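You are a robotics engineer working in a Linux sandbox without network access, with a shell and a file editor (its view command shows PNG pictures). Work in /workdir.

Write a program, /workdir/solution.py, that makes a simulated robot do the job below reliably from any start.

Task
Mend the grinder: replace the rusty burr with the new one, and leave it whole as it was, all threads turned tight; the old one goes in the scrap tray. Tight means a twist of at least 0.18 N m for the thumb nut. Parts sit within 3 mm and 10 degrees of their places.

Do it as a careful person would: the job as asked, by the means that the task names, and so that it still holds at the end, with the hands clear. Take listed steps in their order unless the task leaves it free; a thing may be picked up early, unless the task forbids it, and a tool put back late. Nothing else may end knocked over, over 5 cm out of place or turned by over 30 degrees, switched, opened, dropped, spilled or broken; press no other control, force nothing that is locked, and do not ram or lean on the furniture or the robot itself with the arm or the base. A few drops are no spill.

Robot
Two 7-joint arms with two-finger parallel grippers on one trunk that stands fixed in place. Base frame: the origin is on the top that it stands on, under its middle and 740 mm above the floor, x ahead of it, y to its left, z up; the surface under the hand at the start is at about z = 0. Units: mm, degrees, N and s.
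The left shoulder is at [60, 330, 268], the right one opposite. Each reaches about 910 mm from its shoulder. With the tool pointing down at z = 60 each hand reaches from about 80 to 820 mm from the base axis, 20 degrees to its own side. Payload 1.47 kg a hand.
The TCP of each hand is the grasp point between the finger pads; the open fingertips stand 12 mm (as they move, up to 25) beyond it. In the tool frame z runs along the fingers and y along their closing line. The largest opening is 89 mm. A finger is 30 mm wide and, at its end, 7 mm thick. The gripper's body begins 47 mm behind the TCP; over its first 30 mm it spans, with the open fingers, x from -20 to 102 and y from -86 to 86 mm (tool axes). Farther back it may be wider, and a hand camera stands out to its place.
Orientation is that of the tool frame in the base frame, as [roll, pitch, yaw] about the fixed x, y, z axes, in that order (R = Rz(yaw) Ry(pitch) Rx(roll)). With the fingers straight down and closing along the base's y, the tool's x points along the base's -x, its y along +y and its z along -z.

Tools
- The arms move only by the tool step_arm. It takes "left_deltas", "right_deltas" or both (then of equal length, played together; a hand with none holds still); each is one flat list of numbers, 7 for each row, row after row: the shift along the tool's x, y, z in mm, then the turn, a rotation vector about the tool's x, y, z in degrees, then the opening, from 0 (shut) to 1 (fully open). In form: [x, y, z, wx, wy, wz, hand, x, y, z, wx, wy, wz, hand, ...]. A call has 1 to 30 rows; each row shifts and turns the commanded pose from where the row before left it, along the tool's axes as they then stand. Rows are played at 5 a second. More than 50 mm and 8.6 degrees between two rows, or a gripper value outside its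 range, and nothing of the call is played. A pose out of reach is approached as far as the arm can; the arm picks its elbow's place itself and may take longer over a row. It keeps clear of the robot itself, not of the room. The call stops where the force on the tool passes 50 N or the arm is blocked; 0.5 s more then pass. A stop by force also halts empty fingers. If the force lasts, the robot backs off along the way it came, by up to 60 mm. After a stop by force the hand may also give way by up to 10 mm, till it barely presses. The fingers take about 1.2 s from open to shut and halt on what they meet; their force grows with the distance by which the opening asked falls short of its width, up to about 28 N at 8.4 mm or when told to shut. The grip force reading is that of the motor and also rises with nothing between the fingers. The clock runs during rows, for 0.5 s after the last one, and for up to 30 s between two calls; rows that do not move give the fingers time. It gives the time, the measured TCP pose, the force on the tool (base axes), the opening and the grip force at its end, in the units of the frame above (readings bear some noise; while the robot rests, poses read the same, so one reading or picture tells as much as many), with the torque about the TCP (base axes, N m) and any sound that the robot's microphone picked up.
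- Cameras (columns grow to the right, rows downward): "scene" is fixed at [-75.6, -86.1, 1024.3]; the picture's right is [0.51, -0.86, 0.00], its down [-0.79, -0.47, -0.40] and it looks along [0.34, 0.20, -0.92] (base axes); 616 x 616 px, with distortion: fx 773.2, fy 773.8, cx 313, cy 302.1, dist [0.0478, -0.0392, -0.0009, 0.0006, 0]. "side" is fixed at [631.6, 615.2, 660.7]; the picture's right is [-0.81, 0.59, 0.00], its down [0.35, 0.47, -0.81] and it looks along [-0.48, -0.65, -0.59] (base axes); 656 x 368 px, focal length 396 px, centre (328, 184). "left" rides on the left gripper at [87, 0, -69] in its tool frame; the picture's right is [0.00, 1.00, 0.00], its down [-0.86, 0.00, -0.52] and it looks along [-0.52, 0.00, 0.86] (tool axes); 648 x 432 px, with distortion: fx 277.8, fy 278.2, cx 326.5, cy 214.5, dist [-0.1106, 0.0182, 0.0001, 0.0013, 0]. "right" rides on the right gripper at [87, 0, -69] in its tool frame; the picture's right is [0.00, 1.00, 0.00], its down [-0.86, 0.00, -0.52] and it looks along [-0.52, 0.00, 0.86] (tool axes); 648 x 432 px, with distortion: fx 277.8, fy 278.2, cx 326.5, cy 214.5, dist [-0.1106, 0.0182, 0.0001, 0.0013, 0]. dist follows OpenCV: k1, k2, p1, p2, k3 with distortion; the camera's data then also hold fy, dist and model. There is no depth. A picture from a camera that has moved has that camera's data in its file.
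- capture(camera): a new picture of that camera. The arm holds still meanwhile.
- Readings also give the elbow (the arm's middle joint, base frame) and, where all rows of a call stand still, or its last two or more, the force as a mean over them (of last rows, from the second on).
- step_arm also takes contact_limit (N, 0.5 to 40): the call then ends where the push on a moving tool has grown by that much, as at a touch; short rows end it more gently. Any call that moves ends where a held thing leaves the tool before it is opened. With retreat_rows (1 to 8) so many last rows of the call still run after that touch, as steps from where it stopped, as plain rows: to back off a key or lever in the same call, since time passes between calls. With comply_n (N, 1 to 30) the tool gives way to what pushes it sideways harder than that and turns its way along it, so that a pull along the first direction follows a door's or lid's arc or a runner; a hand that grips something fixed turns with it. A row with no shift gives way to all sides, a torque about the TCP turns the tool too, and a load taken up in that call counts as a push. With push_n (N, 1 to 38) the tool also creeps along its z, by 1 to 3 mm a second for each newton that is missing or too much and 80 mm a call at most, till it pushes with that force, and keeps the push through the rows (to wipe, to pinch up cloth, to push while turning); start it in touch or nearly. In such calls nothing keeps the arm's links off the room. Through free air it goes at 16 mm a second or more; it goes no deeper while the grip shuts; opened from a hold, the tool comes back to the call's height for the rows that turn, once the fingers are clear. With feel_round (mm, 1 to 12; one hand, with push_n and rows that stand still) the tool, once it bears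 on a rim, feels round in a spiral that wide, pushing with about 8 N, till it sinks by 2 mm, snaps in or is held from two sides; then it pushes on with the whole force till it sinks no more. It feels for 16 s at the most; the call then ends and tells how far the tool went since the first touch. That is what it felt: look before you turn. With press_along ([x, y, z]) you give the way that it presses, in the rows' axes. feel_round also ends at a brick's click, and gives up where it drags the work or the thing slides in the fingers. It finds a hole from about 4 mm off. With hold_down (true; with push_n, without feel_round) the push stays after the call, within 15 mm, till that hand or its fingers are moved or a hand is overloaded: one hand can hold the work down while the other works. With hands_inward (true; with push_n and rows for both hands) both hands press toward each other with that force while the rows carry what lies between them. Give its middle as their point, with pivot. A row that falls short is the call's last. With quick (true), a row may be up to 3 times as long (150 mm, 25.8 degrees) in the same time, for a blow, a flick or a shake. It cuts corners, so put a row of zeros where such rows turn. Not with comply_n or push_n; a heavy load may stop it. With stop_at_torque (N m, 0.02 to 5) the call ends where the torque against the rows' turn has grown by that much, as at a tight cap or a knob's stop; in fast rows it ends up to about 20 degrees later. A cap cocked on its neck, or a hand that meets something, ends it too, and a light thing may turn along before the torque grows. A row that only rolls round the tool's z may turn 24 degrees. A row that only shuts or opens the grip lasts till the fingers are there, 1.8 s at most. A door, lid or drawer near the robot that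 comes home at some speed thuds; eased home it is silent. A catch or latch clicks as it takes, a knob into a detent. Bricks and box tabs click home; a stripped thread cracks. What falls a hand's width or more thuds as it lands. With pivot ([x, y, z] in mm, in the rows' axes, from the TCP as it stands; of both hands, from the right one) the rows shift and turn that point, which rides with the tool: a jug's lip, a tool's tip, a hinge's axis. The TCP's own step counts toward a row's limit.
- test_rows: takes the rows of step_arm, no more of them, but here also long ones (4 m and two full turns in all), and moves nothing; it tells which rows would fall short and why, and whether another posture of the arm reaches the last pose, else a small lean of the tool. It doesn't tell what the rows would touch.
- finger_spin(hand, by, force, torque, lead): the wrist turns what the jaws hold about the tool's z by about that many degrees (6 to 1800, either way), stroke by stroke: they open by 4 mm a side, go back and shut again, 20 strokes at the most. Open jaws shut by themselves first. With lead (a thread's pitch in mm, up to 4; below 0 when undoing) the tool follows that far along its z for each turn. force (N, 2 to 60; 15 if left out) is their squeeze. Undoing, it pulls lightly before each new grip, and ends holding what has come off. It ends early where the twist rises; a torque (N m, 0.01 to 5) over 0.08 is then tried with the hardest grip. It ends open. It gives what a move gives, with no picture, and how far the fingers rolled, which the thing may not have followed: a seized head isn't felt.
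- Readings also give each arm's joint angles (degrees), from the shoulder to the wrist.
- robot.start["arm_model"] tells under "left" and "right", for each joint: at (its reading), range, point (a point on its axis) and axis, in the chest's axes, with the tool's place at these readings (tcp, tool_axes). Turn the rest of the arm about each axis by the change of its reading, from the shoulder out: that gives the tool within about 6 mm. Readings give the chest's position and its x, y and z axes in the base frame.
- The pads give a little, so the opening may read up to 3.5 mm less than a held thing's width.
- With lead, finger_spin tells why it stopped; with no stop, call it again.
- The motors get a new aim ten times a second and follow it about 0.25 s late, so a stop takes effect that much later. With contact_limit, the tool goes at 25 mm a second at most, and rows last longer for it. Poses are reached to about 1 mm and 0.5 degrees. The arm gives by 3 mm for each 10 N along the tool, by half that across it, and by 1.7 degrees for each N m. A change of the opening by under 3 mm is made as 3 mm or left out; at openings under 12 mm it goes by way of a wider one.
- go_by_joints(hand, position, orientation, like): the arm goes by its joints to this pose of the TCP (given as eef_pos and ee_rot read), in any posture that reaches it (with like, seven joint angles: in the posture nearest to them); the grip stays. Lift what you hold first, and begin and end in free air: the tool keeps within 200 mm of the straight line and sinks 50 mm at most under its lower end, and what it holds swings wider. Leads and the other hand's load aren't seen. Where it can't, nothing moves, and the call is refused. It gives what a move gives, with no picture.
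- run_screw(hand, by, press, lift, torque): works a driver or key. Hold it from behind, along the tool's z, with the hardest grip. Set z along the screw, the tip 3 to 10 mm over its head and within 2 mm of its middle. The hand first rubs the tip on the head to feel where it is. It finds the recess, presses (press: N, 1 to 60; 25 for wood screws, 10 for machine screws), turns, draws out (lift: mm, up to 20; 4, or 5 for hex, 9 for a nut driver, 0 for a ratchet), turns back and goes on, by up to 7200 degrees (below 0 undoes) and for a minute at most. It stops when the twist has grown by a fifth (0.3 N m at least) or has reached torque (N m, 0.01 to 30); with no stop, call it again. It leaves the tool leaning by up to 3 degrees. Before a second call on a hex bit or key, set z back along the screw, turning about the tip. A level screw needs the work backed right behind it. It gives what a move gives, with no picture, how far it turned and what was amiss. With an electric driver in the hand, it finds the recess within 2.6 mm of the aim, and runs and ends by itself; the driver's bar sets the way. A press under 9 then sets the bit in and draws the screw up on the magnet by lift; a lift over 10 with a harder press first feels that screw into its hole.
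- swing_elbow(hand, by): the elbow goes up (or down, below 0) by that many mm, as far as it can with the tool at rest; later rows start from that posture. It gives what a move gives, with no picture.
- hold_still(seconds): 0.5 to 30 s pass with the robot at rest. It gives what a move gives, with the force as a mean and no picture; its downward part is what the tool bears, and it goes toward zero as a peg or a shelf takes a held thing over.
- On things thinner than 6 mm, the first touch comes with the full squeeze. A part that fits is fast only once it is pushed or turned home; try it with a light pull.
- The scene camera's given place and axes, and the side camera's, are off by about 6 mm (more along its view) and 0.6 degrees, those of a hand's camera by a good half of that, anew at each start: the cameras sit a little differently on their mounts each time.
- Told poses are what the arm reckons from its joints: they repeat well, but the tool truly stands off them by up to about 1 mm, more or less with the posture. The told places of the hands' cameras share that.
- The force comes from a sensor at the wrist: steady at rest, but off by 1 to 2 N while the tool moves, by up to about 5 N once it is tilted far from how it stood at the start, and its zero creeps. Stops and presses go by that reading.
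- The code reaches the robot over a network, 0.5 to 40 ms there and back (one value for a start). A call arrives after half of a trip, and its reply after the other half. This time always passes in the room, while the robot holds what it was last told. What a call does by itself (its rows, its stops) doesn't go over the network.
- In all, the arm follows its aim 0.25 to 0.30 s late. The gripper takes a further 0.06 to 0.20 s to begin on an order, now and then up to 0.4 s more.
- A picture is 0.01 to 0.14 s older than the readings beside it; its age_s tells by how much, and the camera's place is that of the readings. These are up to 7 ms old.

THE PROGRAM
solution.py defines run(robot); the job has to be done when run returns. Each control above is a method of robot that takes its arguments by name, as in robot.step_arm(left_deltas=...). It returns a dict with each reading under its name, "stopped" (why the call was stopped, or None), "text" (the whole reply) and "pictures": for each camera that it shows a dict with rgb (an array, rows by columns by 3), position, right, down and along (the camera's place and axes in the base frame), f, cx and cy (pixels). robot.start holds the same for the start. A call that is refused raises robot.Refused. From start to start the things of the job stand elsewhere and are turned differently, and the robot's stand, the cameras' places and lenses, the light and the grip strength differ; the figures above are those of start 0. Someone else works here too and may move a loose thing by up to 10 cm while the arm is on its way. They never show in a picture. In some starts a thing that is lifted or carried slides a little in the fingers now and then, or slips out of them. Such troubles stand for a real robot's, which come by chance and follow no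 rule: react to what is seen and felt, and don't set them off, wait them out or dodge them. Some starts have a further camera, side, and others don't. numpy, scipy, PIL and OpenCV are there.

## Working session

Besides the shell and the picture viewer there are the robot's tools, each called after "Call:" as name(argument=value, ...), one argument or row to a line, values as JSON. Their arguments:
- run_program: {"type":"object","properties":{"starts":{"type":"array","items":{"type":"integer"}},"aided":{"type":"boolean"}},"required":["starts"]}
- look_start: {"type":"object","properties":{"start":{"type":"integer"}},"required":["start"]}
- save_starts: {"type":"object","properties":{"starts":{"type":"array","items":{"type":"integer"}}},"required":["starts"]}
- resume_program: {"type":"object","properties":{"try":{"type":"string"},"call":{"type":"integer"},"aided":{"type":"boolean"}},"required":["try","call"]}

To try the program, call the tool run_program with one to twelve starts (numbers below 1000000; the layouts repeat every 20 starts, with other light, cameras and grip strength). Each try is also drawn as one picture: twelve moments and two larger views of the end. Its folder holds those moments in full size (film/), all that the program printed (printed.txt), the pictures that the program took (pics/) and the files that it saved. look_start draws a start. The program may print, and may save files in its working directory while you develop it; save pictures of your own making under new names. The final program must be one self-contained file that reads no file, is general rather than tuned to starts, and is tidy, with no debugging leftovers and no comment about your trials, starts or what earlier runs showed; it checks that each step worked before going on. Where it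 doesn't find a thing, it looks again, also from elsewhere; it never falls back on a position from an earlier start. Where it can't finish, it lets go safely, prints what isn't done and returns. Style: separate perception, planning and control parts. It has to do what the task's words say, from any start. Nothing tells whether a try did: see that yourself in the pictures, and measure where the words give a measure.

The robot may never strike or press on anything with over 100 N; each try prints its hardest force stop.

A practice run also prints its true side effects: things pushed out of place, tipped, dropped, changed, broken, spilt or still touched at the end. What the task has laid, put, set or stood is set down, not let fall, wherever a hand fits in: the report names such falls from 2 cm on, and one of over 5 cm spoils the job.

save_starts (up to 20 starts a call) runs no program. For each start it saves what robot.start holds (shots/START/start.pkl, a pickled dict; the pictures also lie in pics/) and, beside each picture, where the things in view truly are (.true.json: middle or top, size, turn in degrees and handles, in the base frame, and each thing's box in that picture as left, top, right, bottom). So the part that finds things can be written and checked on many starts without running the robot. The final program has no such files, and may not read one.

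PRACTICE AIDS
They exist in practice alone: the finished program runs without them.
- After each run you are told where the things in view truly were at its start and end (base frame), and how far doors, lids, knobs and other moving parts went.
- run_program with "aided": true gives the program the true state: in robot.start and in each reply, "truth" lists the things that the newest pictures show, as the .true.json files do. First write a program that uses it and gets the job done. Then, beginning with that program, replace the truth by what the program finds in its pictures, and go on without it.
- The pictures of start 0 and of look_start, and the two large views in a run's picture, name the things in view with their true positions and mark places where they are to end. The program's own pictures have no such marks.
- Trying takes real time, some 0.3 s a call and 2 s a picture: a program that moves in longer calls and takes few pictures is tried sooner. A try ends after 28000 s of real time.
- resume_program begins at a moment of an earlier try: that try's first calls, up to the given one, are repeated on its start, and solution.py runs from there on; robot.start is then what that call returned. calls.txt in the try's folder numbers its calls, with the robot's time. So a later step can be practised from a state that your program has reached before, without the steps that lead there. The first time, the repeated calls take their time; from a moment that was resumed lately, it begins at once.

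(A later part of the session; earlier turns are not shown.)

```bash
cd /workdir; cat src/n1.py
```

```text
# ---------------------------------------------------------------------------- planning

DOWN = np.diag([-1.0, 1.0, -1.0])
REACH = (180, 700)  # from the shoulder
MAX_TWIST, MAX_LEAN = 160, 58
STANDOFF = 45  # how far before a grasp the hand stops to look


def pointing_down(at, yaw):
    return frame(at, turn(UP, yaw) @ DOWN)


def swing(start, end):
    """The rotation vector that takes one direction to another by the shortest way."""
    return unit(np.cross(start, end)) * math.degrees(math.acos(np.clip(start @ end, -1, 1)))


def yaw_of(tool):
    return bearing(turn(swing(tool[:3, 2], -UP), 1.0) @ -tool[:3, 0])


def lean_of(tool):
    return 180 - tilt_of(tool)


def backed(tool, distance=STANDOFF):
    return tool @ frame(-distance * UP)


def between(start, end, shift=45.0, angle=8.0):
    """Poses along the straight way after start, in steps no longer than these."""
    motion = end[:3, 3] - start[:3, 3]
    rotation = Rotation.from_matrix(start[:3, :3].T @ end[:3, :3]).as_rotvec(degrees=True)
    count = math.ceil(max(norm(motion) / shift, norm(rotation) / angle, 1))
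    return [frame(start[:3, 3] + motion * k / count, start[:3, :3] @ turn(rotation, k / count)) for k in range(1, count + 1)]


class Terrain:
    """The heights of everything on the table but one part, widened by a margin."""

    CELL = 2.5

    def __init__(self, world, margin, but=None, least=0):
        self.heights = np.maximum(swell(world.heights(self.CELL, but), margin / self.CELL), least)

    def rise(self, poses, points):
        """How far each pose has to be raised for its points to be clear; below 0 if they are so."""
        poses = np.float32(poses)
        placed = np.float32(points) @ poses[:, :3, :3].transpose(0, 2, 1) + poses[:, None, :3, 3]
        return (self.heights[World.index(placed, self.CELL, self.heights.shape)] - placed[..., 2]).max(1)


class Stance:
    """Tool poses as one arm sees them: radius and bearing from its shoulder, twist of the wrist, and lean."""

    def __init__(self, shoulder):
        self.shoulder = np.array([shoulder[0], shoulder[1], 0.0])
        self.side = 1 if shoulder[1] > 0 else -1

    def strain(self, tool):
        """How far the wrist is from the twist round which it has the most room: its camera away from the other arm."""
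        return abs(self.twist(tool) - 60 * self.side)

    def aloft(self, radius, inward, twist=0):
        """A pose high over the table, at an angle inward from straight ahead of the shoulder."""
        return self.twisted(self.shoulder + radius * heading(-self.side * inward) + 400 * UP, twist)

    def radius(self, point):
        return norm((point - self.shoulder)[..., :2], axis=-1)

    def twist(self, tool):
        return wrap(yaw_of(tool) - bearing(tool[:3, 3] - self.shoulder) - 180)

    def twisted(self, at, twist):
        return pointing_down(at, twist + bearing(at - self.shoulder) + 180)

    def within(self, tool):
        return REACH[0] <= self.radius(backed(tool, 125)[:3, 3]) <= REACH[1] and abs(self.twist(tool)) <= MAX_TWIST

    def encode(self, tool):
        at = tool[:3, 3]
        return np.array([self.radius(at), bearing(at - self.shoulder), self.twist(tool), *swing(-UP, tool[:3, 2])[:2]])

    def decode(self, code):
        tool = self.twisted(self.shoulder + code[0] * heading(code[1]), code[2])
        return frame(tool[:3, 3], turn([*code[3:], 0], 1.0) @ tool[:3, :3])

    def tracks(self, start, goal):
        """Level ways from start to goal that turn the tool on the way, first, last, or in mid reach."""
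        a, b = self.encode(start), self.encode(goal)
        middle = [440, 0.4 * (a[1] + b[1])]
        for stops in ([], [[*a[:2], *b[2:]]], [[*b[:2], *a[2:]]], [[*middle, a[2], 0, 0], [*middle, b[2], 0, 0]]):
            codes, track = np.array([a, *stops, b]), [self.decode(a)]
            for p, q in zip(codes, codes[1:]):
                count = 1 + int(max(gap(self.decode(p), self.decode(q)) / 36, norm([(q - p)[1:3].sum(), *(q - p)[3:]]) / 7.8))
                track += [self.decode(p + (q - p) * k / count) for k in range(1, count + 1)]
            yield track

    def routes(self, start, goal, points, terrain, low):
        """Ways over the terrain: as low as is safe, or else level with the higher end."""
        ends = start[2, 3], goal[2, 3]
        for track in self.tracks(start, goal):
            need = ndimage.maximum_filter1d(terrain.rise(track, points), 3) + (12 if low else 25)
            need = np.maximum(need, min(ends) if low else max(ends))
            need[[0, -1]] = np.maximum(need[[0, -1]], ends)
            heights = np.minimum(np.maximum.accumulate(need), np.maximum.accumulate(need[::-1])[::-1])
            if gap(start, goal) < 8 and len(track) < 3:
                stops = [start, goal]
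            else:
                stops = [start] + [shifted(pose, z * UP) for pose, z in zip(track, heights)] + [goal]
            yield [pose for a, b in zip(stops, stops[1:]) if abs(a - b).max() > 1e-3 for pose in between(a, b, angle=8.4)]


@dataclass
class Grasp:
    hold: np.ndarray  # the tool in the part's frame
    width: float

    @property
    def opening(self):
        return round(self.width + 17)

    def load(self, part):
        """Points all over the hand and the part in it, in the tool frame."""
        return np.vstack([hand_points(self.opening), apply(inv(self.hold), part.shape.skin[:300])])


def working_grasps(part):
    step = {0: 45, 90: 90, 360: 180}[part.period]
    return [Grasp(pointing_down(part.grip * UP, yaw), part.width) for yaw in range(0, 360, step)]


@lru_cache(maxsize=None)
def leaning_grasps(part):
    """Grasps across the part's necks from all sides, except where the hand would meet the part elsewhere."""
    grasps = []
    for (middle, width), yaw, pitch in product(part.necks, range(0, 360, 15), range(-176, 181, 8)):
        hold = backed(frame(middle, turn(UP, yaw) @ turn(LEFT, pitch) @ DOWN), FINGERTIP - 7)
        x, y, z = apply(inv(hold), part.shape.skin[:800]).T
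        beside = (abs(x) < 16) & (abs(y) > width / 2 + 1.5) & (abs(y) < width / 2 + 32) & (z < FINGERTIP + 1)
        if not beside.any() and z.min() > -40:
            grasps.append(Grasp(hold, width))
    return grasps


def poise(part, grasp):
    """How the grasp can set the part down: (0, tool) upright or (1, tool) lying, with its middle over the origin."""
    back = -grasp.hold[:3, 2]
    side = unit(back * (1, 1, 0))
    rests = [(0, UP, spare) for spare in np.linspace(0, part.topple, 3)]
    for roll, pitch in part.rests[:2 if part.period == 360 else 1] if part is not LID else ():
        up = (turn(LEFT, pitch) @ turn(AHEAD, roll))[2]
        rests += [(1, up if roll else up[2] * UP + norm(up[:2]) * side, spare) for spare in (0, 15)]
    for stage, up, spare in rests:
        towards = swing(up, back)
        up = turn(unit(towards), min(spare, norm(towards))) @ up
        pose = frame(axes=turn(swing(up, UP), 1.0))
        pose[:3, 3] = -apply(pose, part.shape.middle) * (1, 1, 0) - UP * (apply(pose, part.shape.skin[:3000])[:, 2].min() - 0.5)
        tool = pose @ grasp.hold
        hand = apply(tool, hand_points(grasp.opening))
        dip = max(0, np.max(np.where(hand_points(grasp.opening)[:, 2] > -30, 1, 10) - hand[:, 2]))
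        if lean_of(tool) <= MAX_LEAN and dip <= 6:
            return stage, shifted(tool, dip * UP)
    return None


@dataclass
class Plan:
    grasp: Grasp
    goal: str
    route: list  # to the standoff before the grasp


class Planner:
    """Chooses grasps, places and routes for one arm; reaches tells whether the arm can follow a path."""

    def __init__(self, world, stance, reaches):
        self.world, self.stance, self.reaches = world, stance, reaches

    def route(self, start, goal, part=None, grasp=None, before=(), after=()):
        """A path between two tool poses that the arm can follow between two other paths, or None."""
        terrain = Terrain(self.world, 22, but=part, least=LOOSE_HEIGHT)
        points = grasp.load(part) if grasp else hand_points(OPENING)
        for low in (True,) if grasp else (False, True):
            for path in self.stance.routes(start, goal, points, terrain, low):
                if self.reaches([*before, *path, *after]):
                    return path
        return None

    def viewpoints(self, start, point, height, earlier=()):
        """Tool poses above the point, those first that see it freely and from a new side."""
        outward = unit((point - self.stance.shoulder) * (1, 1, 0))
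        radius, grinder = self.stance.radius(point), self.world.poses.get(BODY)
        at = point + height * UP + outward * (np.clip(radius, 260, 640) - radius)
        tools = [self.stance.twisted(at + shift, twist) for twist in range(-150, 151, 25)
                 for shift in (0 * UP, -70 * outward if radius > 330 else 70 * outward)]
        rises = np.maximum(Terrain(self.world, 15).rise(tools, hand_points(OPENING)) + 20, 0)
        rated = []
        for tool, rise in zip(tools, rises):
            tool = shifted(tool, rise * UP)
            apart = min([100] + [abs(wrap(yaw_of(tool) - yaw_of(other))) for other in earlier])
            hidden = grinder is not None and point[2] < 70 and self.world.grinder().shape.hides(
                apply(inv(grinder), point[None]), apply(inv(grinder) @ tool, np.array([87, 0, -69])))[0]
            turning = abs(self.stance.twist(tool) - self.stance.twist(start))
            rated.append((turning / 5 - apart + rise / 2 + 200 * hidden + 0.6 * norm((tool[:3, 3] - at)[:2]), tool))
        return [tool for _, tool in sorted(rated, key=lambda r: r[0])]

    def spots(self, part, grasp, start):
        """Tool poses that set the part down on free table, the best first."""
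        stage, tool = poise(part, grasp)
        heights, grinder = self.world.heights(5, but=part), self.world.poses[BODY][:3, 3]
        room, headroom = (5 * cv2.distanceTransform(np.uint8(heights < level), cv2.DIST_L2, 5) for level in (1, 100))
        places = self.world.places(grinder, 480, 20)
        cells = World.index(places, 5, room.shape)
        wants = [abs(self.stance.radius(places * (1, side, 1)) - 440) - 130 for side in (1, -1)]  # within reach of both arms
        wants += [160 - places[:, 0], 100 - headroom[cells], 2 * (45 + part.shape.size / 3 - room[cells])]
        if not self.world.over_grinder(part, self.world.poses[part]) and tilt_of(self.world.poses[part]) < 10:
            wants.append(80 - norm((places - self.world.poses[part][:3, 3])[:, :2], axis=1))
        cost = norm(places - grinder, axis=1) + norm((places - start[:3, 3])[:, :2], axis=1) / 4 + 5 * np.maximum(wants, 0).sum(0)
        options = [(cost[k], frame(places[k], turn(UP, yaw)) @ tool) for k in np.argsort(cost)[:120] for yaw in range(0, 360, 30)]
        options = [(cost, pose) for cost, pose in options if self.stance.within(pose)]
        if not options:
            return []
        poses = np.array([pose for _, pose in options])
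        outline = apply(inv(grasp.hold), part.shape.skin[:100]) @ poses[:, :3, :3].transpose(0, 2, 1) + poses[:, None, :3, 3]
        cramped = np.maximum(45 - room[World.index(outline, 5, room.shape)].min(1), 0)
        rises = [Terrain(self.world, margin, but=part).rise(poses, grasp.load(part)) for margin in (10, 30)]
        twists = np.array([self.stance.twist(pose) for pose in poses])
        costs = (np.array([cost for cost, _ in options]) + 10 * cramped + 100 * (rises[1] > 1)
                 + abs(twists - self.stance.twist(start)) / 5 + np.maximum(abs(twists) - 110, 0))
        return self.varied(poses[k] for k in np.argsort(costs) if rises[0][k] <= 1)

    @staticmethod
    def varied(tools):
        chosen = []
        for tool in islice(tools, 600):
            if all(gap(tool, other) > 90 or abs(wrap(yaw_of(tool) - yaw_of(other))) > 50 for other in chosen):
                chosen.append(tool)
        return chosen

    def tray_spots(self, part, grasp, start):
        tray, tool = self.world.poses[TRAY], poise(part, grasp)[1]
        offsets = np.array(list(product((0, -15, 15, -30, 30), (0, -15, 15), [TRAY_FLOOR])))
        tools = [tray @ frame(offset, turn(UP, yaw)) @ tool for offset in offsets for yaw in range(0, 360, 30)]
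        rises = Terrain(self.world, 8, but=part).rise(tools, grasp.load(part))
        tools = [tool for tool, rise in zip(tools, rises) if rise <= 2 and self.stance.within(tool)]
        return self.varied(sorted(tools, key=lambda t: gap(t @ inv(grasp.hold), tray) + abs(self.stance.twist(t) - self.stance.twist(start)) / 8))

    def seats(self, part, grasp, start):
        """Tool poses that seat the part in the grinder; the lid, if it can, as it was."""
        yaws = range(0, 360, part.period or 45)
        tools = [(self.world.seat(part) @ frame(axes=turn(UP, yaw)) @ grasp.hold, yaw) for yaw in yaws]
        costs = [abs(self.stance.twist(tool) - self.stance.twist(start)) + 2 * max(0, abs(self.stance.twist(tool)) - 110)
                 + 400 * (part is LID and yaw != 0) + 5 * (part is NUT) * self.stance.strain(tool) for tool, yaw in tools]
        return [tools[k][0] for k in np.argsort(costs) if self.stance.within(tools[k][0])]

    def delivery(self, part, grasp, goal, start, before=(), tries=8):
        """The path that carries the part to just above its goal, and the tool pose there; or None."""
        targets = {'aside': self.spots, 'tray': self.tray_spots, 'seat': self.seats}[goal](part, grasp, start)
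        for target in targets[:tries]:
            above = shifted(target, UP * (SPINDLE_TIP + 12 - part.seat if goal == 'seat' else LOOSE_HEIGHT + 12))
            path = self.route(start, above, part, grasp, before, [target])
            if path is not None:
                return path, target
        return None

    def clear_grasps(self, part, grasps):
        """Those grasps that the hand has room for, raised a little off the table if need be, with a cost for lack of room."""
        pose, result = self.world.poses[part], []
        tight, roomy = Terrain(self.world, 2.5, but=part), Terrain(self.world, 15, but=part)
        for grasp in grasps:
            tool, points = pose @ grasp.hold, hand_points(grasp.opening)
            if lean_of(tool) > MAX_LEAN or not self.stance.within(tool):
                continue
            rise = tight.rise([tool, backed(tool, 15), backed(tool, 30), backed(tool)], points).max()
            rise = max(0, rise + 1.5, tight.rise([tool], points[points[:, 2] < -30])[0] + 8)
            if rise <= 5:
                tool = shifted(tool, rise * UP)
                result.append((60 * (roomy.rise([tool], points)[0] > 0) + 5 * rise, Grasp(inv(pose) @ tool, grasp.width)))
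        return result

    def first_feasible(self, part, options, start, tries):
        """The cheapest of the options (cost, grasp, goal) that the arm can both take and deliver."""
        tried = []
        for _, grasp, goal in sorted(options, key=lambda option: option[0]):
            tool = self.world.poses[part] @ grasp.hold
            if len(tried) >= tries or any(len(between(tool, other, 30, 14)) == 1 for other in tried):
                continue
            tried.append(tool)
            route = self.route(start, backed(tool), after=[tool])
            if route is not None and self.delivery(part, grasp, goal, tool, [*route, tool], tries=4):
                return Plan(grasp, goal, route)
        return None

    def plan(self, part, goal, start):
        """Takes the part to its goal if one grasp can, else to a better pose on free table."""
        pose, twist = self.world.poses[part], self.stance.twist
        options = []
        if tilt_of(pose) < 10:
            for cost, grasp in self.clear_grasps(part, working_grasps(part)):
                cost += abs(twist(pose @ grasp.hold) - twist(start)) / 4 + max(0, abs(twist(pose @ grasp.hold)) - 110)
                if part is LID and goal == 'seat':
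                    cost += max(0, abs(twist(self.world.seat(part) @ grasp.hold)) - 130) * 10
                if part is NUT and self.world.on_spindle(pose):
                    cost += self.stance.strain(pose @ grasp.hold)
                options.append((cost, grasp, goal))
        plan = self.first_feasible(part, options, start, 8)
        if plan:
            return plan
        options = []
        for cost, grasp in self.clear_grasps(part, leaning_grasps(part)):
            if ending := poise(part, grasp):
                stage, tool = ending
                leans = lean_of(pose @ grasp.hold), lean_of(tool)
                cost += max(leans) + sum(leans) / 4 + 2 * tilt_of(tool @ inv(grasp.hold)) * (stage == 0)
                cost += 2 * abs(90 - math.degrees(math.acos((pose @ grasp.hold)[2, 1])))
                options.append((cost + 300 * stage * (goal != 'tray'), grasp, 'tray' if goal == 'tray' else 'aside'))
        return self.first_feasible(part, options, start, 30)
```

```bash
cd /workdir; cat src/c1.py
```

```text
# ---------------------------------------------------------------------------- control

class Mishap(Exception):
    """A step went wrong in a way that a new attempt may mend."""


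class OutOfReach(Mishap):
    """The arm fell short of a pose without touching anything."""


class Lost(Mishap):
    """A thing is nowhere to be seen."""


class Stuck(Exception):
    """The job cannot be finished."""


class Arm:
    """One arm: keeps track of its commanded pose and turns paths into rows."""

    def __init__(self, robot, side):
        self.robot, self.side = robot, side
        self.stance = Stance(robot.start['arm_model'][side]['point'][0])
        self.mount, self.calibrated = Mount((3, 3, 6, 0.3, 0.3, 0.3)), False
        self.opening, self.held_width = FULL_OPENING, None
        self.note(robot.start)
        self.aim = self.pose

    def note(self, reply):
        def reading(name):
            return np.array(reply[f'{self.side}_{name}'], float)

        self.pose = frame(reading('eef_pos'), Rotation.from_euler('xyz', reading('ee_rot'), degrees=True).as_matrix())
        self.width, self.force, self.torque = float(reading('grip_width')), reading('wrist_force'), reading('ft_torque')
        return reply

    def rows(self, path):
        rows = []
        for a, b in zip([self.aim, *path], path):
            step = inv(a) @ b
            rows += [*step[:3, 3], *Rotation.from_matrix(step[:3, :3]).as_rotvec(degrees=True), self.opening / FULL_OPENING]
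        return {f'{self.side}_deltas': [round(float(value), 4) for value in rows]}

    def reaches(self, path):
        if not path:
            return True
        stride = math.ceil(len(path) / 30)
        try:
            return not re.search(r'\(row \d+:', self.robot.test_rows(**self.rows(path[::-stride][::-1]))['text'])
        except self.robot.Refused:
            return False

    def follow(self, path, **limits):
        """Plays the path. Tells whether it ran to its end, rather than to one of the limits asked for."""
        for first in range(0, len(path), 30):
            piece = path[first:first + 30]
            reply = self.note(self.robot.step_arm(**self.rows(piece), **limits))
            why = reply['stopped'] or ('out of reach' if 'out of reach' in reply['text'] else '')
            if "row's line" in why:
                self.aim = shifted(piece[-1], UP * (self.pose[2, 3] - piece[-1][2, 3]))
            else:
                self.aim = self.pose if why or 'push_n' in limits else piece[-1]
            if self.held_width and (self.width < self.held_width - 5 or 'left the tool' in why):
                self.held_width = None
                raise Mishap('it slipped from the fingers')
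            if why and 'asked' not in why and 'push_n' not in limits:
                raise (Mishap if reply['stopped'] else OutOfReach)(f'the arm was stopped ({why})')
            if why:
                return False
        return True

    def line(self, goal, shift=45.0, **limits):
        return self.follow(between(self.aim, goal, shift), **limits)

    def level(self, height, shift=45.0, **limits):
        return self.line(shifted(self.aim, UP * (height - self.aim[2, 3])), shift, **limits)

    def settle(self, goal):
        """Brings the measured pose to the goal, in free air."""
        for _ in range(3):
            if gap(self.pose, goal) < 0.5 and abs(self.pose - goal).max() < 1.5 and len(between(self.pose, goal, 2, 0.8)) == 1:
                break
            self.aim = self.pose
            self.line(goal)
        self.aim = goal

    def roll(self, angle, rise=0.0, step=24.0, **limits):
        """Turns about the tool's z: clockwise from above for angles over 0."""
        count = math.ceil(abs(angle) / step - 1e-6)
        return self.follow([shifted(self.aim @ frame(axes=turn(UP, angle * k / count)), UP * rise * k / count)
                            for k in range(1, count + 1)], **limits)

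    def press(self, force, feel):
        self.follow([self.aim] * 2, push_n=force, feel_round=feel)

    def open(self, opening=OPENING):
        self.held_width = None
        if opening != self.opening:
            self.opening = opening
            self.follow([self.aim])

    def close(self, width):
        self.opening = 0
        self.follow([self.aim])
        if not width - 4.5 < self.width < width + 5:
            raise Mishap(f'the fingers closed to {self.width:.0f} mm instead of {width:.0f}')
        self.held_width = self.width

    def picture(self):
        shot = self.robot.capture(camera=self.side)['pictures'][self.side]
        return Picture(shot, self.mount, self.pose, self.width)

    def go_aside(self, idle):
        """Goes high up on its own side; an idle arm also turns its shoulder away from the work."""
        side = self.stance.side
        goal = self.stance.twisted(np.array([370, 560 * side, 400.0]), 0)
        like = [85 * side, -45, -70 * side, 100, -40 * side, 110, 0] if idle else [36 * side, -10, 0, 100, 0, 100, 0]
        try:
            self.note(self.robot.go_by_joints(hand=self.side, position=goal[:3, 3].tolist(), like=like,
                                              orientation=[180, 0, float(wrap(yaw_of(goal) + 180))]))
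        except self.robot.Refused:
            return False
        self.aim = goal if gap(self.pose, goal) < 5 else self.pose
        return gap(self.pose, goal) < 30


class Job:
    TIGHT = 0.3  # N m, with a margin for the torque sensor
    SURE = 0.46  # the rating from which several views are believed

    def __init__(self, robot):
        self.arm, self.idle = Arm(robot, 'right'), Arm(robot, 'left')
        self.robot, self.world = robot, World([self.arm.stance.shoulder, self.idle.stance.shoulder, 0 * UP])
        self.main = self.arm  # the other one only fetches what is out of its reach
        self.scene_mount = Mount((6, 6, 10, 0.6, 0.6, 0.6))
        self.held = None  # the part in the fingers and its grasp
        self.last_seen, self.doubts = {}, []

    @property
    def planner(self):
        return Planner(self.world, self.arm.stance, self.arm.reaches)

    # ---- looking

    def scene(self):
        return Picture(self.robot.capture(camera='scene')['pictures']['scene'], self.scene_mount)

    def travel(self, goals):
        """Takes the empty hand to the first of the poses that it can reach."""
        for goal in goals:
            path = self.planner.route(self.arm.aim, goal)
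            with suppress(OutOfReach):
                if path is not None:
                    return self.arm.follow(path)
        return False

    def look_at(self, point, height, count=1):
        """Pictures of the point from as many sides."""
        pictures, earlier = [], []
        for _ in range(count):
            if self.travel(self.planner.viewpoints(self.arm.aim, point, height, earlier)[:12]):
                earlier.append(self.arm.aim)
                pictures.append(self.arm.picture())
        return pictures

    def survey(self):
        """Pictures of the whole table: from high above several parts of it, and by the scene camera."""
        stance = self.arm.stance
        for radius, inward, twist in ((430, 50, 0), (560, 72, 0), (430, 50, 120), (430, 20, -120), (380, -10, 0)):
            if self.travel([stance.aloft(radius, inward, twist), stance.aloft(radius, inward, twist / 2)]):
                picture = self.arm.picture()
                self.world.carve(picture)
                yield picture
        yield self.scene()

    def get_ready(self):
        world, arms = self.world, (self.arm, self.idle)
        if not all([arm.go_aside(idle=arm is self.idle) for arm in arms[::-1]]):
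            self.idle.go_aside(idle=True)
        self.arm.open()
        scene = self.scene()
        world.carve(scene)
        self.find_grinder(scene)
        if min(arms, key=lambda arm: abs(arm.stance.radius(world.poses[BODY][:3, 3]) - 450)) is not self.arm:
            self.swap_arms()
        self.main = self.arm
        pictures = [scene, *islice(self.survey(), 1), *self.calibrate()]
        fit(world.grinder().shape, world.poses[BODY], [(scene, scene.hidden())], [0.01] * 6, 20, self.scene_mount)
        leaflet = find_leaflet([(picture, picture.hidden(world.things())) for picture in pictures])
        if leaflet is not None:
            world.poses[LEAFLET] = leaflet
        for part in (TRAY, NEW_BURR):
            rating, pose = world.agreed(part, pictures)
            if rating > self.SURE:
                world.poses[part] = pose
        for picture in pictures[1:]:
            world.carve(picture)

    def find_grinder(self, scene):
        whole = grinder_with(COVER)
        places = grid(np.arange(60, 640, 8), np.arange(-560, 560, 8), [0]).reshape(-1, 3)
        for picture in chain([scene], self.survey()):
            for rating, pose in search(whole, picture, picture.hidden(), places, resting_poses(whole))[:1]:
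                if rating > 0.45:
                    self.world.poses[BODY] = pose
                    self.world.poses.update({part: self.world.seat(part) for part in (OLD_BURR, *COVER)})
                    self.world.carve(picture)
                    return
        raise Stuck('the grinder is not to be seen')

    def calibrate(self):
        """Finds the hand camera's true mount, and the grinder's exact pose, from views all round it."""
        world, whole = self.world, self.world.grinder()
        self.arm.calibrated = True
        pictures = self.look_at(world.poses[BODY][:3, 3] + 100 * UP, 150, 4)
        if len(pictures) < 2:
            raise Mishap('the hand cannot get above the grinder')
        views, pose = [(picture, picture.hidden()) for picture in pictures], world.poses[BODY]
        first = self.arm is self.main
        if first:
            places = disc(56, 4)
            found = [sighting for view in views[:2] for sighting in search(whole, *view, places, [pose])]
            pose = max(found + [(0, pose)], key=lambda s: s[0])[1]
        for start in (10, 3):
            pose = fit(whole.shape, pose, views, np.array([10, 10, 0.01, 0.01, 0.01, 5]) * (1 if first else 0.05), start, self.arm.mount)
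        if np.mean([Evidence(*view, 1).judge(whole.shape, pose) for view in views]) < 0.4:
            raise Mishap('the grinder does not look as expected from close by')
        if first:
            world.place_grinder(pose)
        return pictures

    def swap_arms(self):
        self.arm.open()
        if not (self.travel([self.arm.stance.aloft(400, 0)]) and self.arm.go_aside(idle=True)):
            raise Stuck('the arm cannot make way for the other')
        self.arm, self.idle = self.idle, self.arm
        self.arm.go_aside(idle=False)
        self.arm.open()

    def examine(self, part, guess):
        """Looks closely at a guess from several sides. Gives the rating and pose that suit those pictures best."""
        world, middle, best = self.world, apply(guess, part.shape.middle), (0, guess)
        pictures = self.look_at(middle, 70 + part.shape.size / 2, 3)
        for sightings, doubt in ((world.sightings, 0), (world.propped_sightings, 0.05)):
            poses = [pose for picture in pictures for _, pose in sightings(part, picture, middle, 48)[:3]]
            if poses:
                rating, pose = world.reconcile(part, pictures, poses)
                best = max(best, (rating - doubt, pose), key=lambda s: s[0])
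            if best[0] > 0.55:
                break
        rating, pose = best
        if not part.period and tilt_of(pose) < 10:
            pose = frame(pose[:3, 3], turn(UP, bearing(self.last_seen[part][:, 0])))
        return rating, pose

    def guesses(self, part, point, close_ups):
        """Poses that the part may have: clear sightings as the pictures are taken, the grinder's top, then faint ones."""
        faint = []
        for picture in chain(close_ups, self.survey()):
            found = self.world.sightings(part, picture, point, 250 if picture in close_ups else 600)[:2]
            yield from (pose for rating, pose in found if rating > 0.45)
            faint += found
        if part.seat:
            yield shifted(self.world.poses[BODY], UP * (125 - part.shape.middle[2]))
        yield from (pose for _, pose in sorted(faint, key=lambda s: -s[0])[:6])

    def finds(self, part):
        """Rated poses of the part: on the spindle if it was lost there, then wherever something is like it."""
        near = self.last_seen.get(part, self.world.poses[BODY])
        point, over_grinder = near[:3, 3] * (1, 1, 0), gap(near, self.world.poses[BODY]) < 60
        close_ups = self.look_at(point + 100 * over_grinder * UP, 260 - 100 * over_grinder)
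        for picture in close_ups if over_grinder and part.seat else ():
            rating, pose = self.world.sighting_on_spindle(part, picture)
            yield (rating + 0.04 if rating > 0.42 else min(rating + 0.2, self.SURE)), pose
        tried = []
        for guess in self.guesses(part, point, close_ups):
            if all(gap(guess, other) > 30 for other in tried):
                tried.append(guess)
                yield self.examine(part, guess)

    def find(self, part):
        """Notes the part's pose. Failing a sure find, the best doubtful one is believed, but only once."""
        best = 0.34, None
        for rating, pose in self.finds(part):
            if rating > self.SURE:
                self.world.poses[part] = pose
                return
            if rating > best[0] and not any(part is other and gap(pose, at) < 10 for other, at in self.doubts):
                best = rating, pose
        if best[1] is None:
            raise Lost('it is not to be seen')
        self.world.poses[part] = best[1]
        self.doubts.append((part, best[1]))

    def forget(self, part, near=None):
        pose = self.world.poses.pop(part, None)
        if near is not None or pose is not None:
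            self.last_seen[part] = pose if near is None else near

    # ---- taking and putting

    def pick(self, part, plan):
        """Looks at the part from the standoff, again if it is still moving, and grasps it."""
        world, arm, grasp = self.world, self.arm, plan.grasp
        arm.follow(plan.route)
        arm.open(grasp.opening)
        if not world.on_spindle(world.poses[part]):
            picture = arm.picture()
            believed, pose = world.poses[part], world.confirm(part, picture)
            world.follow_moves(picture, but=part)
            if pose is None:
                raise Mishap('it is not where it was')
            world.poses[part] = pose
            if gap(pose, believed) > 4 or not same_pose(part, pose, believed, 8, 8) or len(between(pose, believed, 45, 10)) > 1:
                return False
        tool = world.poses[part] @ grasp.hold
        arm.line(backed(tool, 30))
        arm.settle(backed(tool, 30))
        if not arm.line(tool, 5, contact_limit=6) and norm((arm.pose - tool)[:3, 3]) > 4:
            raise Mishap('the fingers met something')
        arm.close(grasp.width)
        off = (inv(tool) @ arm.pose)[0, 3]
        self.held = part, Grasp(grasp.hold @ frame(off * AHEAD), grasp.width)
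        return True

    def held_pose(self):
        return self.arm.pose @ inv(self.held[1].hold)

    def lift_off_spindle(self):
        rise = SPINDLE_TIP + 12 - self.held_pose()[2, 3]
        if rise > 0 and not self.arm.level(self.arm.aim[2, 3] + rise, 8, contact_limit=20):
            raise Mishap('it catches on the spindle')

    def carry(self, goal):
        part, grasp = self.held
        delivery = self.planner.delivery(part, grasp, goal, self.arm.aim)
        if delivery is None:
            raise Mishap('there is no way to its place')
        self.arm.follow(delivery[0])
        return delivery[1]

    def let_go(self, target, retreat=STANDOFF):
        part, grasp = self.held
        self.arm.open(grasp.opening)
        self.held, self.world.poses[part] = None, target @ inv(grasp.hold)
        self.arm.line(backed(self.arm.aim, retreat), 15)
        self.arm.open()

    def lower(self, goal):
        """Carries the held part to its goal and lowers it till it touches down. Gives the tool's pose there."""
        (part, _), arm, world = self.held, self.arm, self.world
        for _ in range(5):
            target = self.carry(goal)
            world.poses[part] = self.held_pose()
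            if world.follow_moves(arm.picture(), but=part):
                continue
            if arm.level(target[2, 3] + 14, 15, contact_limit=5):
                arm.level(target[2, 3] - 8, 2.5, contact_limit=3)
                return target
            if goal == 'aside':
                world.block(world.poses[part][:3, 3])
            arm.level(target[2, 3] + LOOSE_HEIGHT)
        raise Mishap('its place is not free')

    def set_down(self, goal):
        part, world = self.held[0], self.world
        self.let_go(self.lower(goal))
        world.poses[part] = settled(part, world.poses[part], TRAY_FLOOR * (goal == 'tray'))
        picture = self.arm.picture()
        pose = world.confirm(part, picture)
        if pose is None or not same_pose(part, pose, world.poses[part], 15, 25):
            raise Mishap('it did not stay where it was set down')
        world.poses[part] = pose
        world.follow_moves(picture, but=part)

    def insert(self):
        """Lowers the held part over the spindle, feeling for the way where it catches."""
        (part, grasp), arm = self.held, self.arm
        target = self.carry('seat')
        arm.settle(arm.aim)
        for attempt in range(5):
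            arm.level(target[2, 3] - 6, 4, contact_limit=5)
            if arm.pose[2, 3] < target[2, 3] + 5.5:
                break
            if attempt % 2 and part.period:
                arm.follow([arm.aim @ frame(axes=turn(UP, a)) for a in (4, 8, 12, 4, -4, -8, -12, -4, 0)], push_n=4)
            else:
                arm.press(5, 3 + attempt / 2)
        else:
            self.lift_off_spindle()
            self.set_down('aside')
            raise Mishap('it did not go home')
        self.let_go(target, 250 - target[2, 3])
        self.world.poses[part] = self.world.seat(part)
        if part in COVER:
            rating, pose = self.world.sighting_on_spindle(part, arm.picture())
            if rating < 0.33 or pose[2, 3] > part.seat + 7:
                raise Mishap('it does not look seated')

    # ---- the thumb nut

    def stroke(self):
        """The twists between which the hand can turn above the spindle."""
        arm = self.arm
        at, limits = self.world.seat(NUT)[:3, 3] + NUT.grip * UP, []
        now = arm.stance.twist(arm.aim)
        for sign in (-1, 1):
            ends = [t for t in range(150 * sign, round(now), -10 * sign)
                    if arm.reaches([arm.stance.twisted(at, w) for w in np.linspace(now, t + 12 * sign, 24)])][:1]
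            limits.append(ends[0] if ends else now)
        span = (limits[1] - limits[0]) // 45 * 45
        if span < 45:
            raise Stuck('the wrist has no room to turn the nut')
        return limits[0], limits[0] + span

    def turn_to(self, twist):
        """Turns the hand about the spindle, and centres it there."""
        arm = self.arm
        arm.roll(arm.stance.twist(arm.aim) - twist)
        arm.settle(arm.stance.twisted(np.array([*self.world.poses[BODY][:2, 3], arm.aim[2, 3]]), twist))

    def on_thread(self):
        """Pulls lightly at the held nut."""
        height, force = self.arm.aim[2, 3], self.arm.force[2]
        self.arm.level(height + 4)
        caught = self.arm.force[2] < force - 3.5
        if caught:
            self.arm.level(height)
        return caught

    def unscrew(self):
        arm, (low, high) = self.arm, self.stroke()
        opening = self.held[1].opening - 5
        for _ in range(int(4000 / (high - low))):
            arm.open(opening)
            self.turn_to(low)
            arm.close(NUT.width)
            arm.roll(low - high, rise=(high - low) / 360 * PITCH)
            if not self.on_thread() and arm.level(arm.aim[2, 3] + 10, 3, contact_limit=7):
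                return
        raise Stuck('the thumb nut does not come off')

    def start_thread(self, low, high):
        """Feels the nut onto the spindle's tip and turns it till the thread has caught."""
        arm = self.arm
        for _ in range(4):
            self.turn_to(high)
            arm.level(SPINDLE_TIP + 4 + NUT.grip, 4, contact_limit=4)
            arm.press(6, 5)
            arm.level(arm.aim[2, 3] - 0.3)
            arm.roll(high - low, rise=(low - high) / 360 * PITCH, stop_at_torque=0.25)
            if self.on_thread():
                return
            arm.level(SPINDLE_TIP + 12 + NUT.grip)
        self.set_down('aside')
        raise Mishap('its thread did not catch')

    def tighten(self, low, zero):
        """One stroke, in small steps wherever the nut resists. Tells whether it is tight."""
        arm, careful = self.arm, 0
        while (room := arm.stance.twist(arm.aim) - low) > 3:
            if careful:
                arm.roll(3)
            elif arm.roll(room, rise=-room / 360 * PITCH, step=12, stop_at_torque=0.15):
                return False
            else:
                careful = 8
            twist = arm.torque[2] - zero
            if twist >= self.TIGHT:
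                return True
            careful = 8 if twist > 0.1 else careful - 1
        return False

    def screw_on(self):
        arm, opening = self.arm, self.held[1].opening - 5
        target = self.carry('seat')
        low, high = self.stroke()
        self.start_thread(low, high)
        for _ in range(int(4000 / (high - low))):
            arm.open(opening)
            arm.level(target[2, 3] + 1)
            self.turn_to(high)
            zero = arm.torque[2]
            arm.close(NUT.width)
            if self.tighten(low, zero):
                break
        else:
            self.let_go(target, 60)
            raise Stuck('the thumb nut does not get tight')
        self.let_go(target, 60)
        self.world.poses[NUT] = self.world.seat(NUT)

    # ---- the job

    def arrived(self, part, goal):
        pose = self.world.poses[part]
        return {'aside': not self.world.over_grinder(part, pose), 'tray': self.world.in_tray(part, pose), 'seat': False}[goal]

    def attempt(self, part, goal):
        """Takes one step towards getting the part to its goal. Tells whether it is there."""
        for thing in (part, TRAY) if goal == 'tray' else (part,):
            if thing not in self.world.poses:
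                self.find(thing)
        if self.arrived(part, goal):
            return True
        helping = self.arm is not self.main
        if not self.arm.calibrated:
            self.calibrate()
        plan = self.planner.plan(part, 'aside' if helping else goal, self.arm.aim)
        if plan is None:
            self.swap_arms()
            if helping:
                raise Mishap('neither hand can get at it')
            return False
        if not self.pick(part, plan):
            return False
        if self.world.on_spindle(self.world.poses[part]):
            if part is NUT:
                self.unscrew()
            self.lift_off_spindle()
        if plan.goal != 'seat':
            self.set_down(plan.goal)
            if helping:
                self.swap_arms()
            return self.arrived(part, goal)
        if part is NUT:
            self.screw_on()
        else:
            self.insert()
        return True

    def free_hand(self):
        """Sets down what is still held, opens the fingers and draws them clear."""
        arm = self.arm
        if arm.held_width and not self.world.on_spindle(self.held_pose()):
            with suppress(Mishap):
                self.set_down('aside')
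                return
        if arm.held_width:
            with suppress(Mishap):
                arm.level(FINGERTIP, 4, contact_limit=4)
        if self.held:
            self.forget(self.held[0], near=self.held_pose())
        self.held = None
        arm.open()
        if arm.reaches([backed(arm.aim, 30)]):
            arm.line(backed(arm.aim, 30), 10)

    def bring(self, part, goal):
        if self.arm is not self.main:
            self.swap_arms()
        patience = 30
        while patience > 0:
            patience -= 1
            try:
                if self.attempt(part, goal):
                    return
            except Lost:
                if goal == 'aside':
                    return  # it is off the grinder, and is sought again when it is needed
                patience -= 10
            except Mishap as mishap:
                print(f'{part.name}: {mishap}')
                if not self.held:
                    self.forget(part)
                self.free_hand()
        raise Stuck(f'the {part.name} cannot be brought to its place')

    def check_tray(self):
        """Makes sure that the rusty burr is still in the tray."""
        for picture in self.look_at(self.world.poses[TRAY][:3, 3], 170):
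            self.world.follow_moves(picture, but=None)
            if self.world.confirm(OLD_BURR, picture) is None:
                self.forget(OLD_BURR)
        self.bring(OLD_BURR, 'tray')

    def steps(self):
        return ([(f'take the {part.name} off', part, 'aside') for part in COVER[::-1]]
                + [('put the rusty burr in the scrap tray', OLD_BURR, 'tray')]
                + [(f'fit the {part.name}', part, 'seat') for part in (NEW_BURR, *COVER)])

    def run(self):
        steps = self.steps()
        try:
            self.get_ready()
            while steps:
                self.bring(*steps[0][1:])
                steps.pop(0)
            self.check_tray()
            print('Done: the new burr is in, the thumb nut is tight and the rusty burr is in the scrap tray.')
        except (Stuck, Mishap, self.robot.Refused) as trouble:
            print(f'Stopped: {trouble}. Not done: {"; ".join(step[0] for step in steps)}.')
        self.withdraw()

    def withdraw(self):
        try:
            self.free_hand()
            self.arm.level(max(330, self.arm.aim[2, 3]))
        except (Mishap, self.robot.Refused) as trouble:
            print(f'The hand could not be drawn clear: {trouble}.')


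def run(robot):
    Job(robot).run()
```

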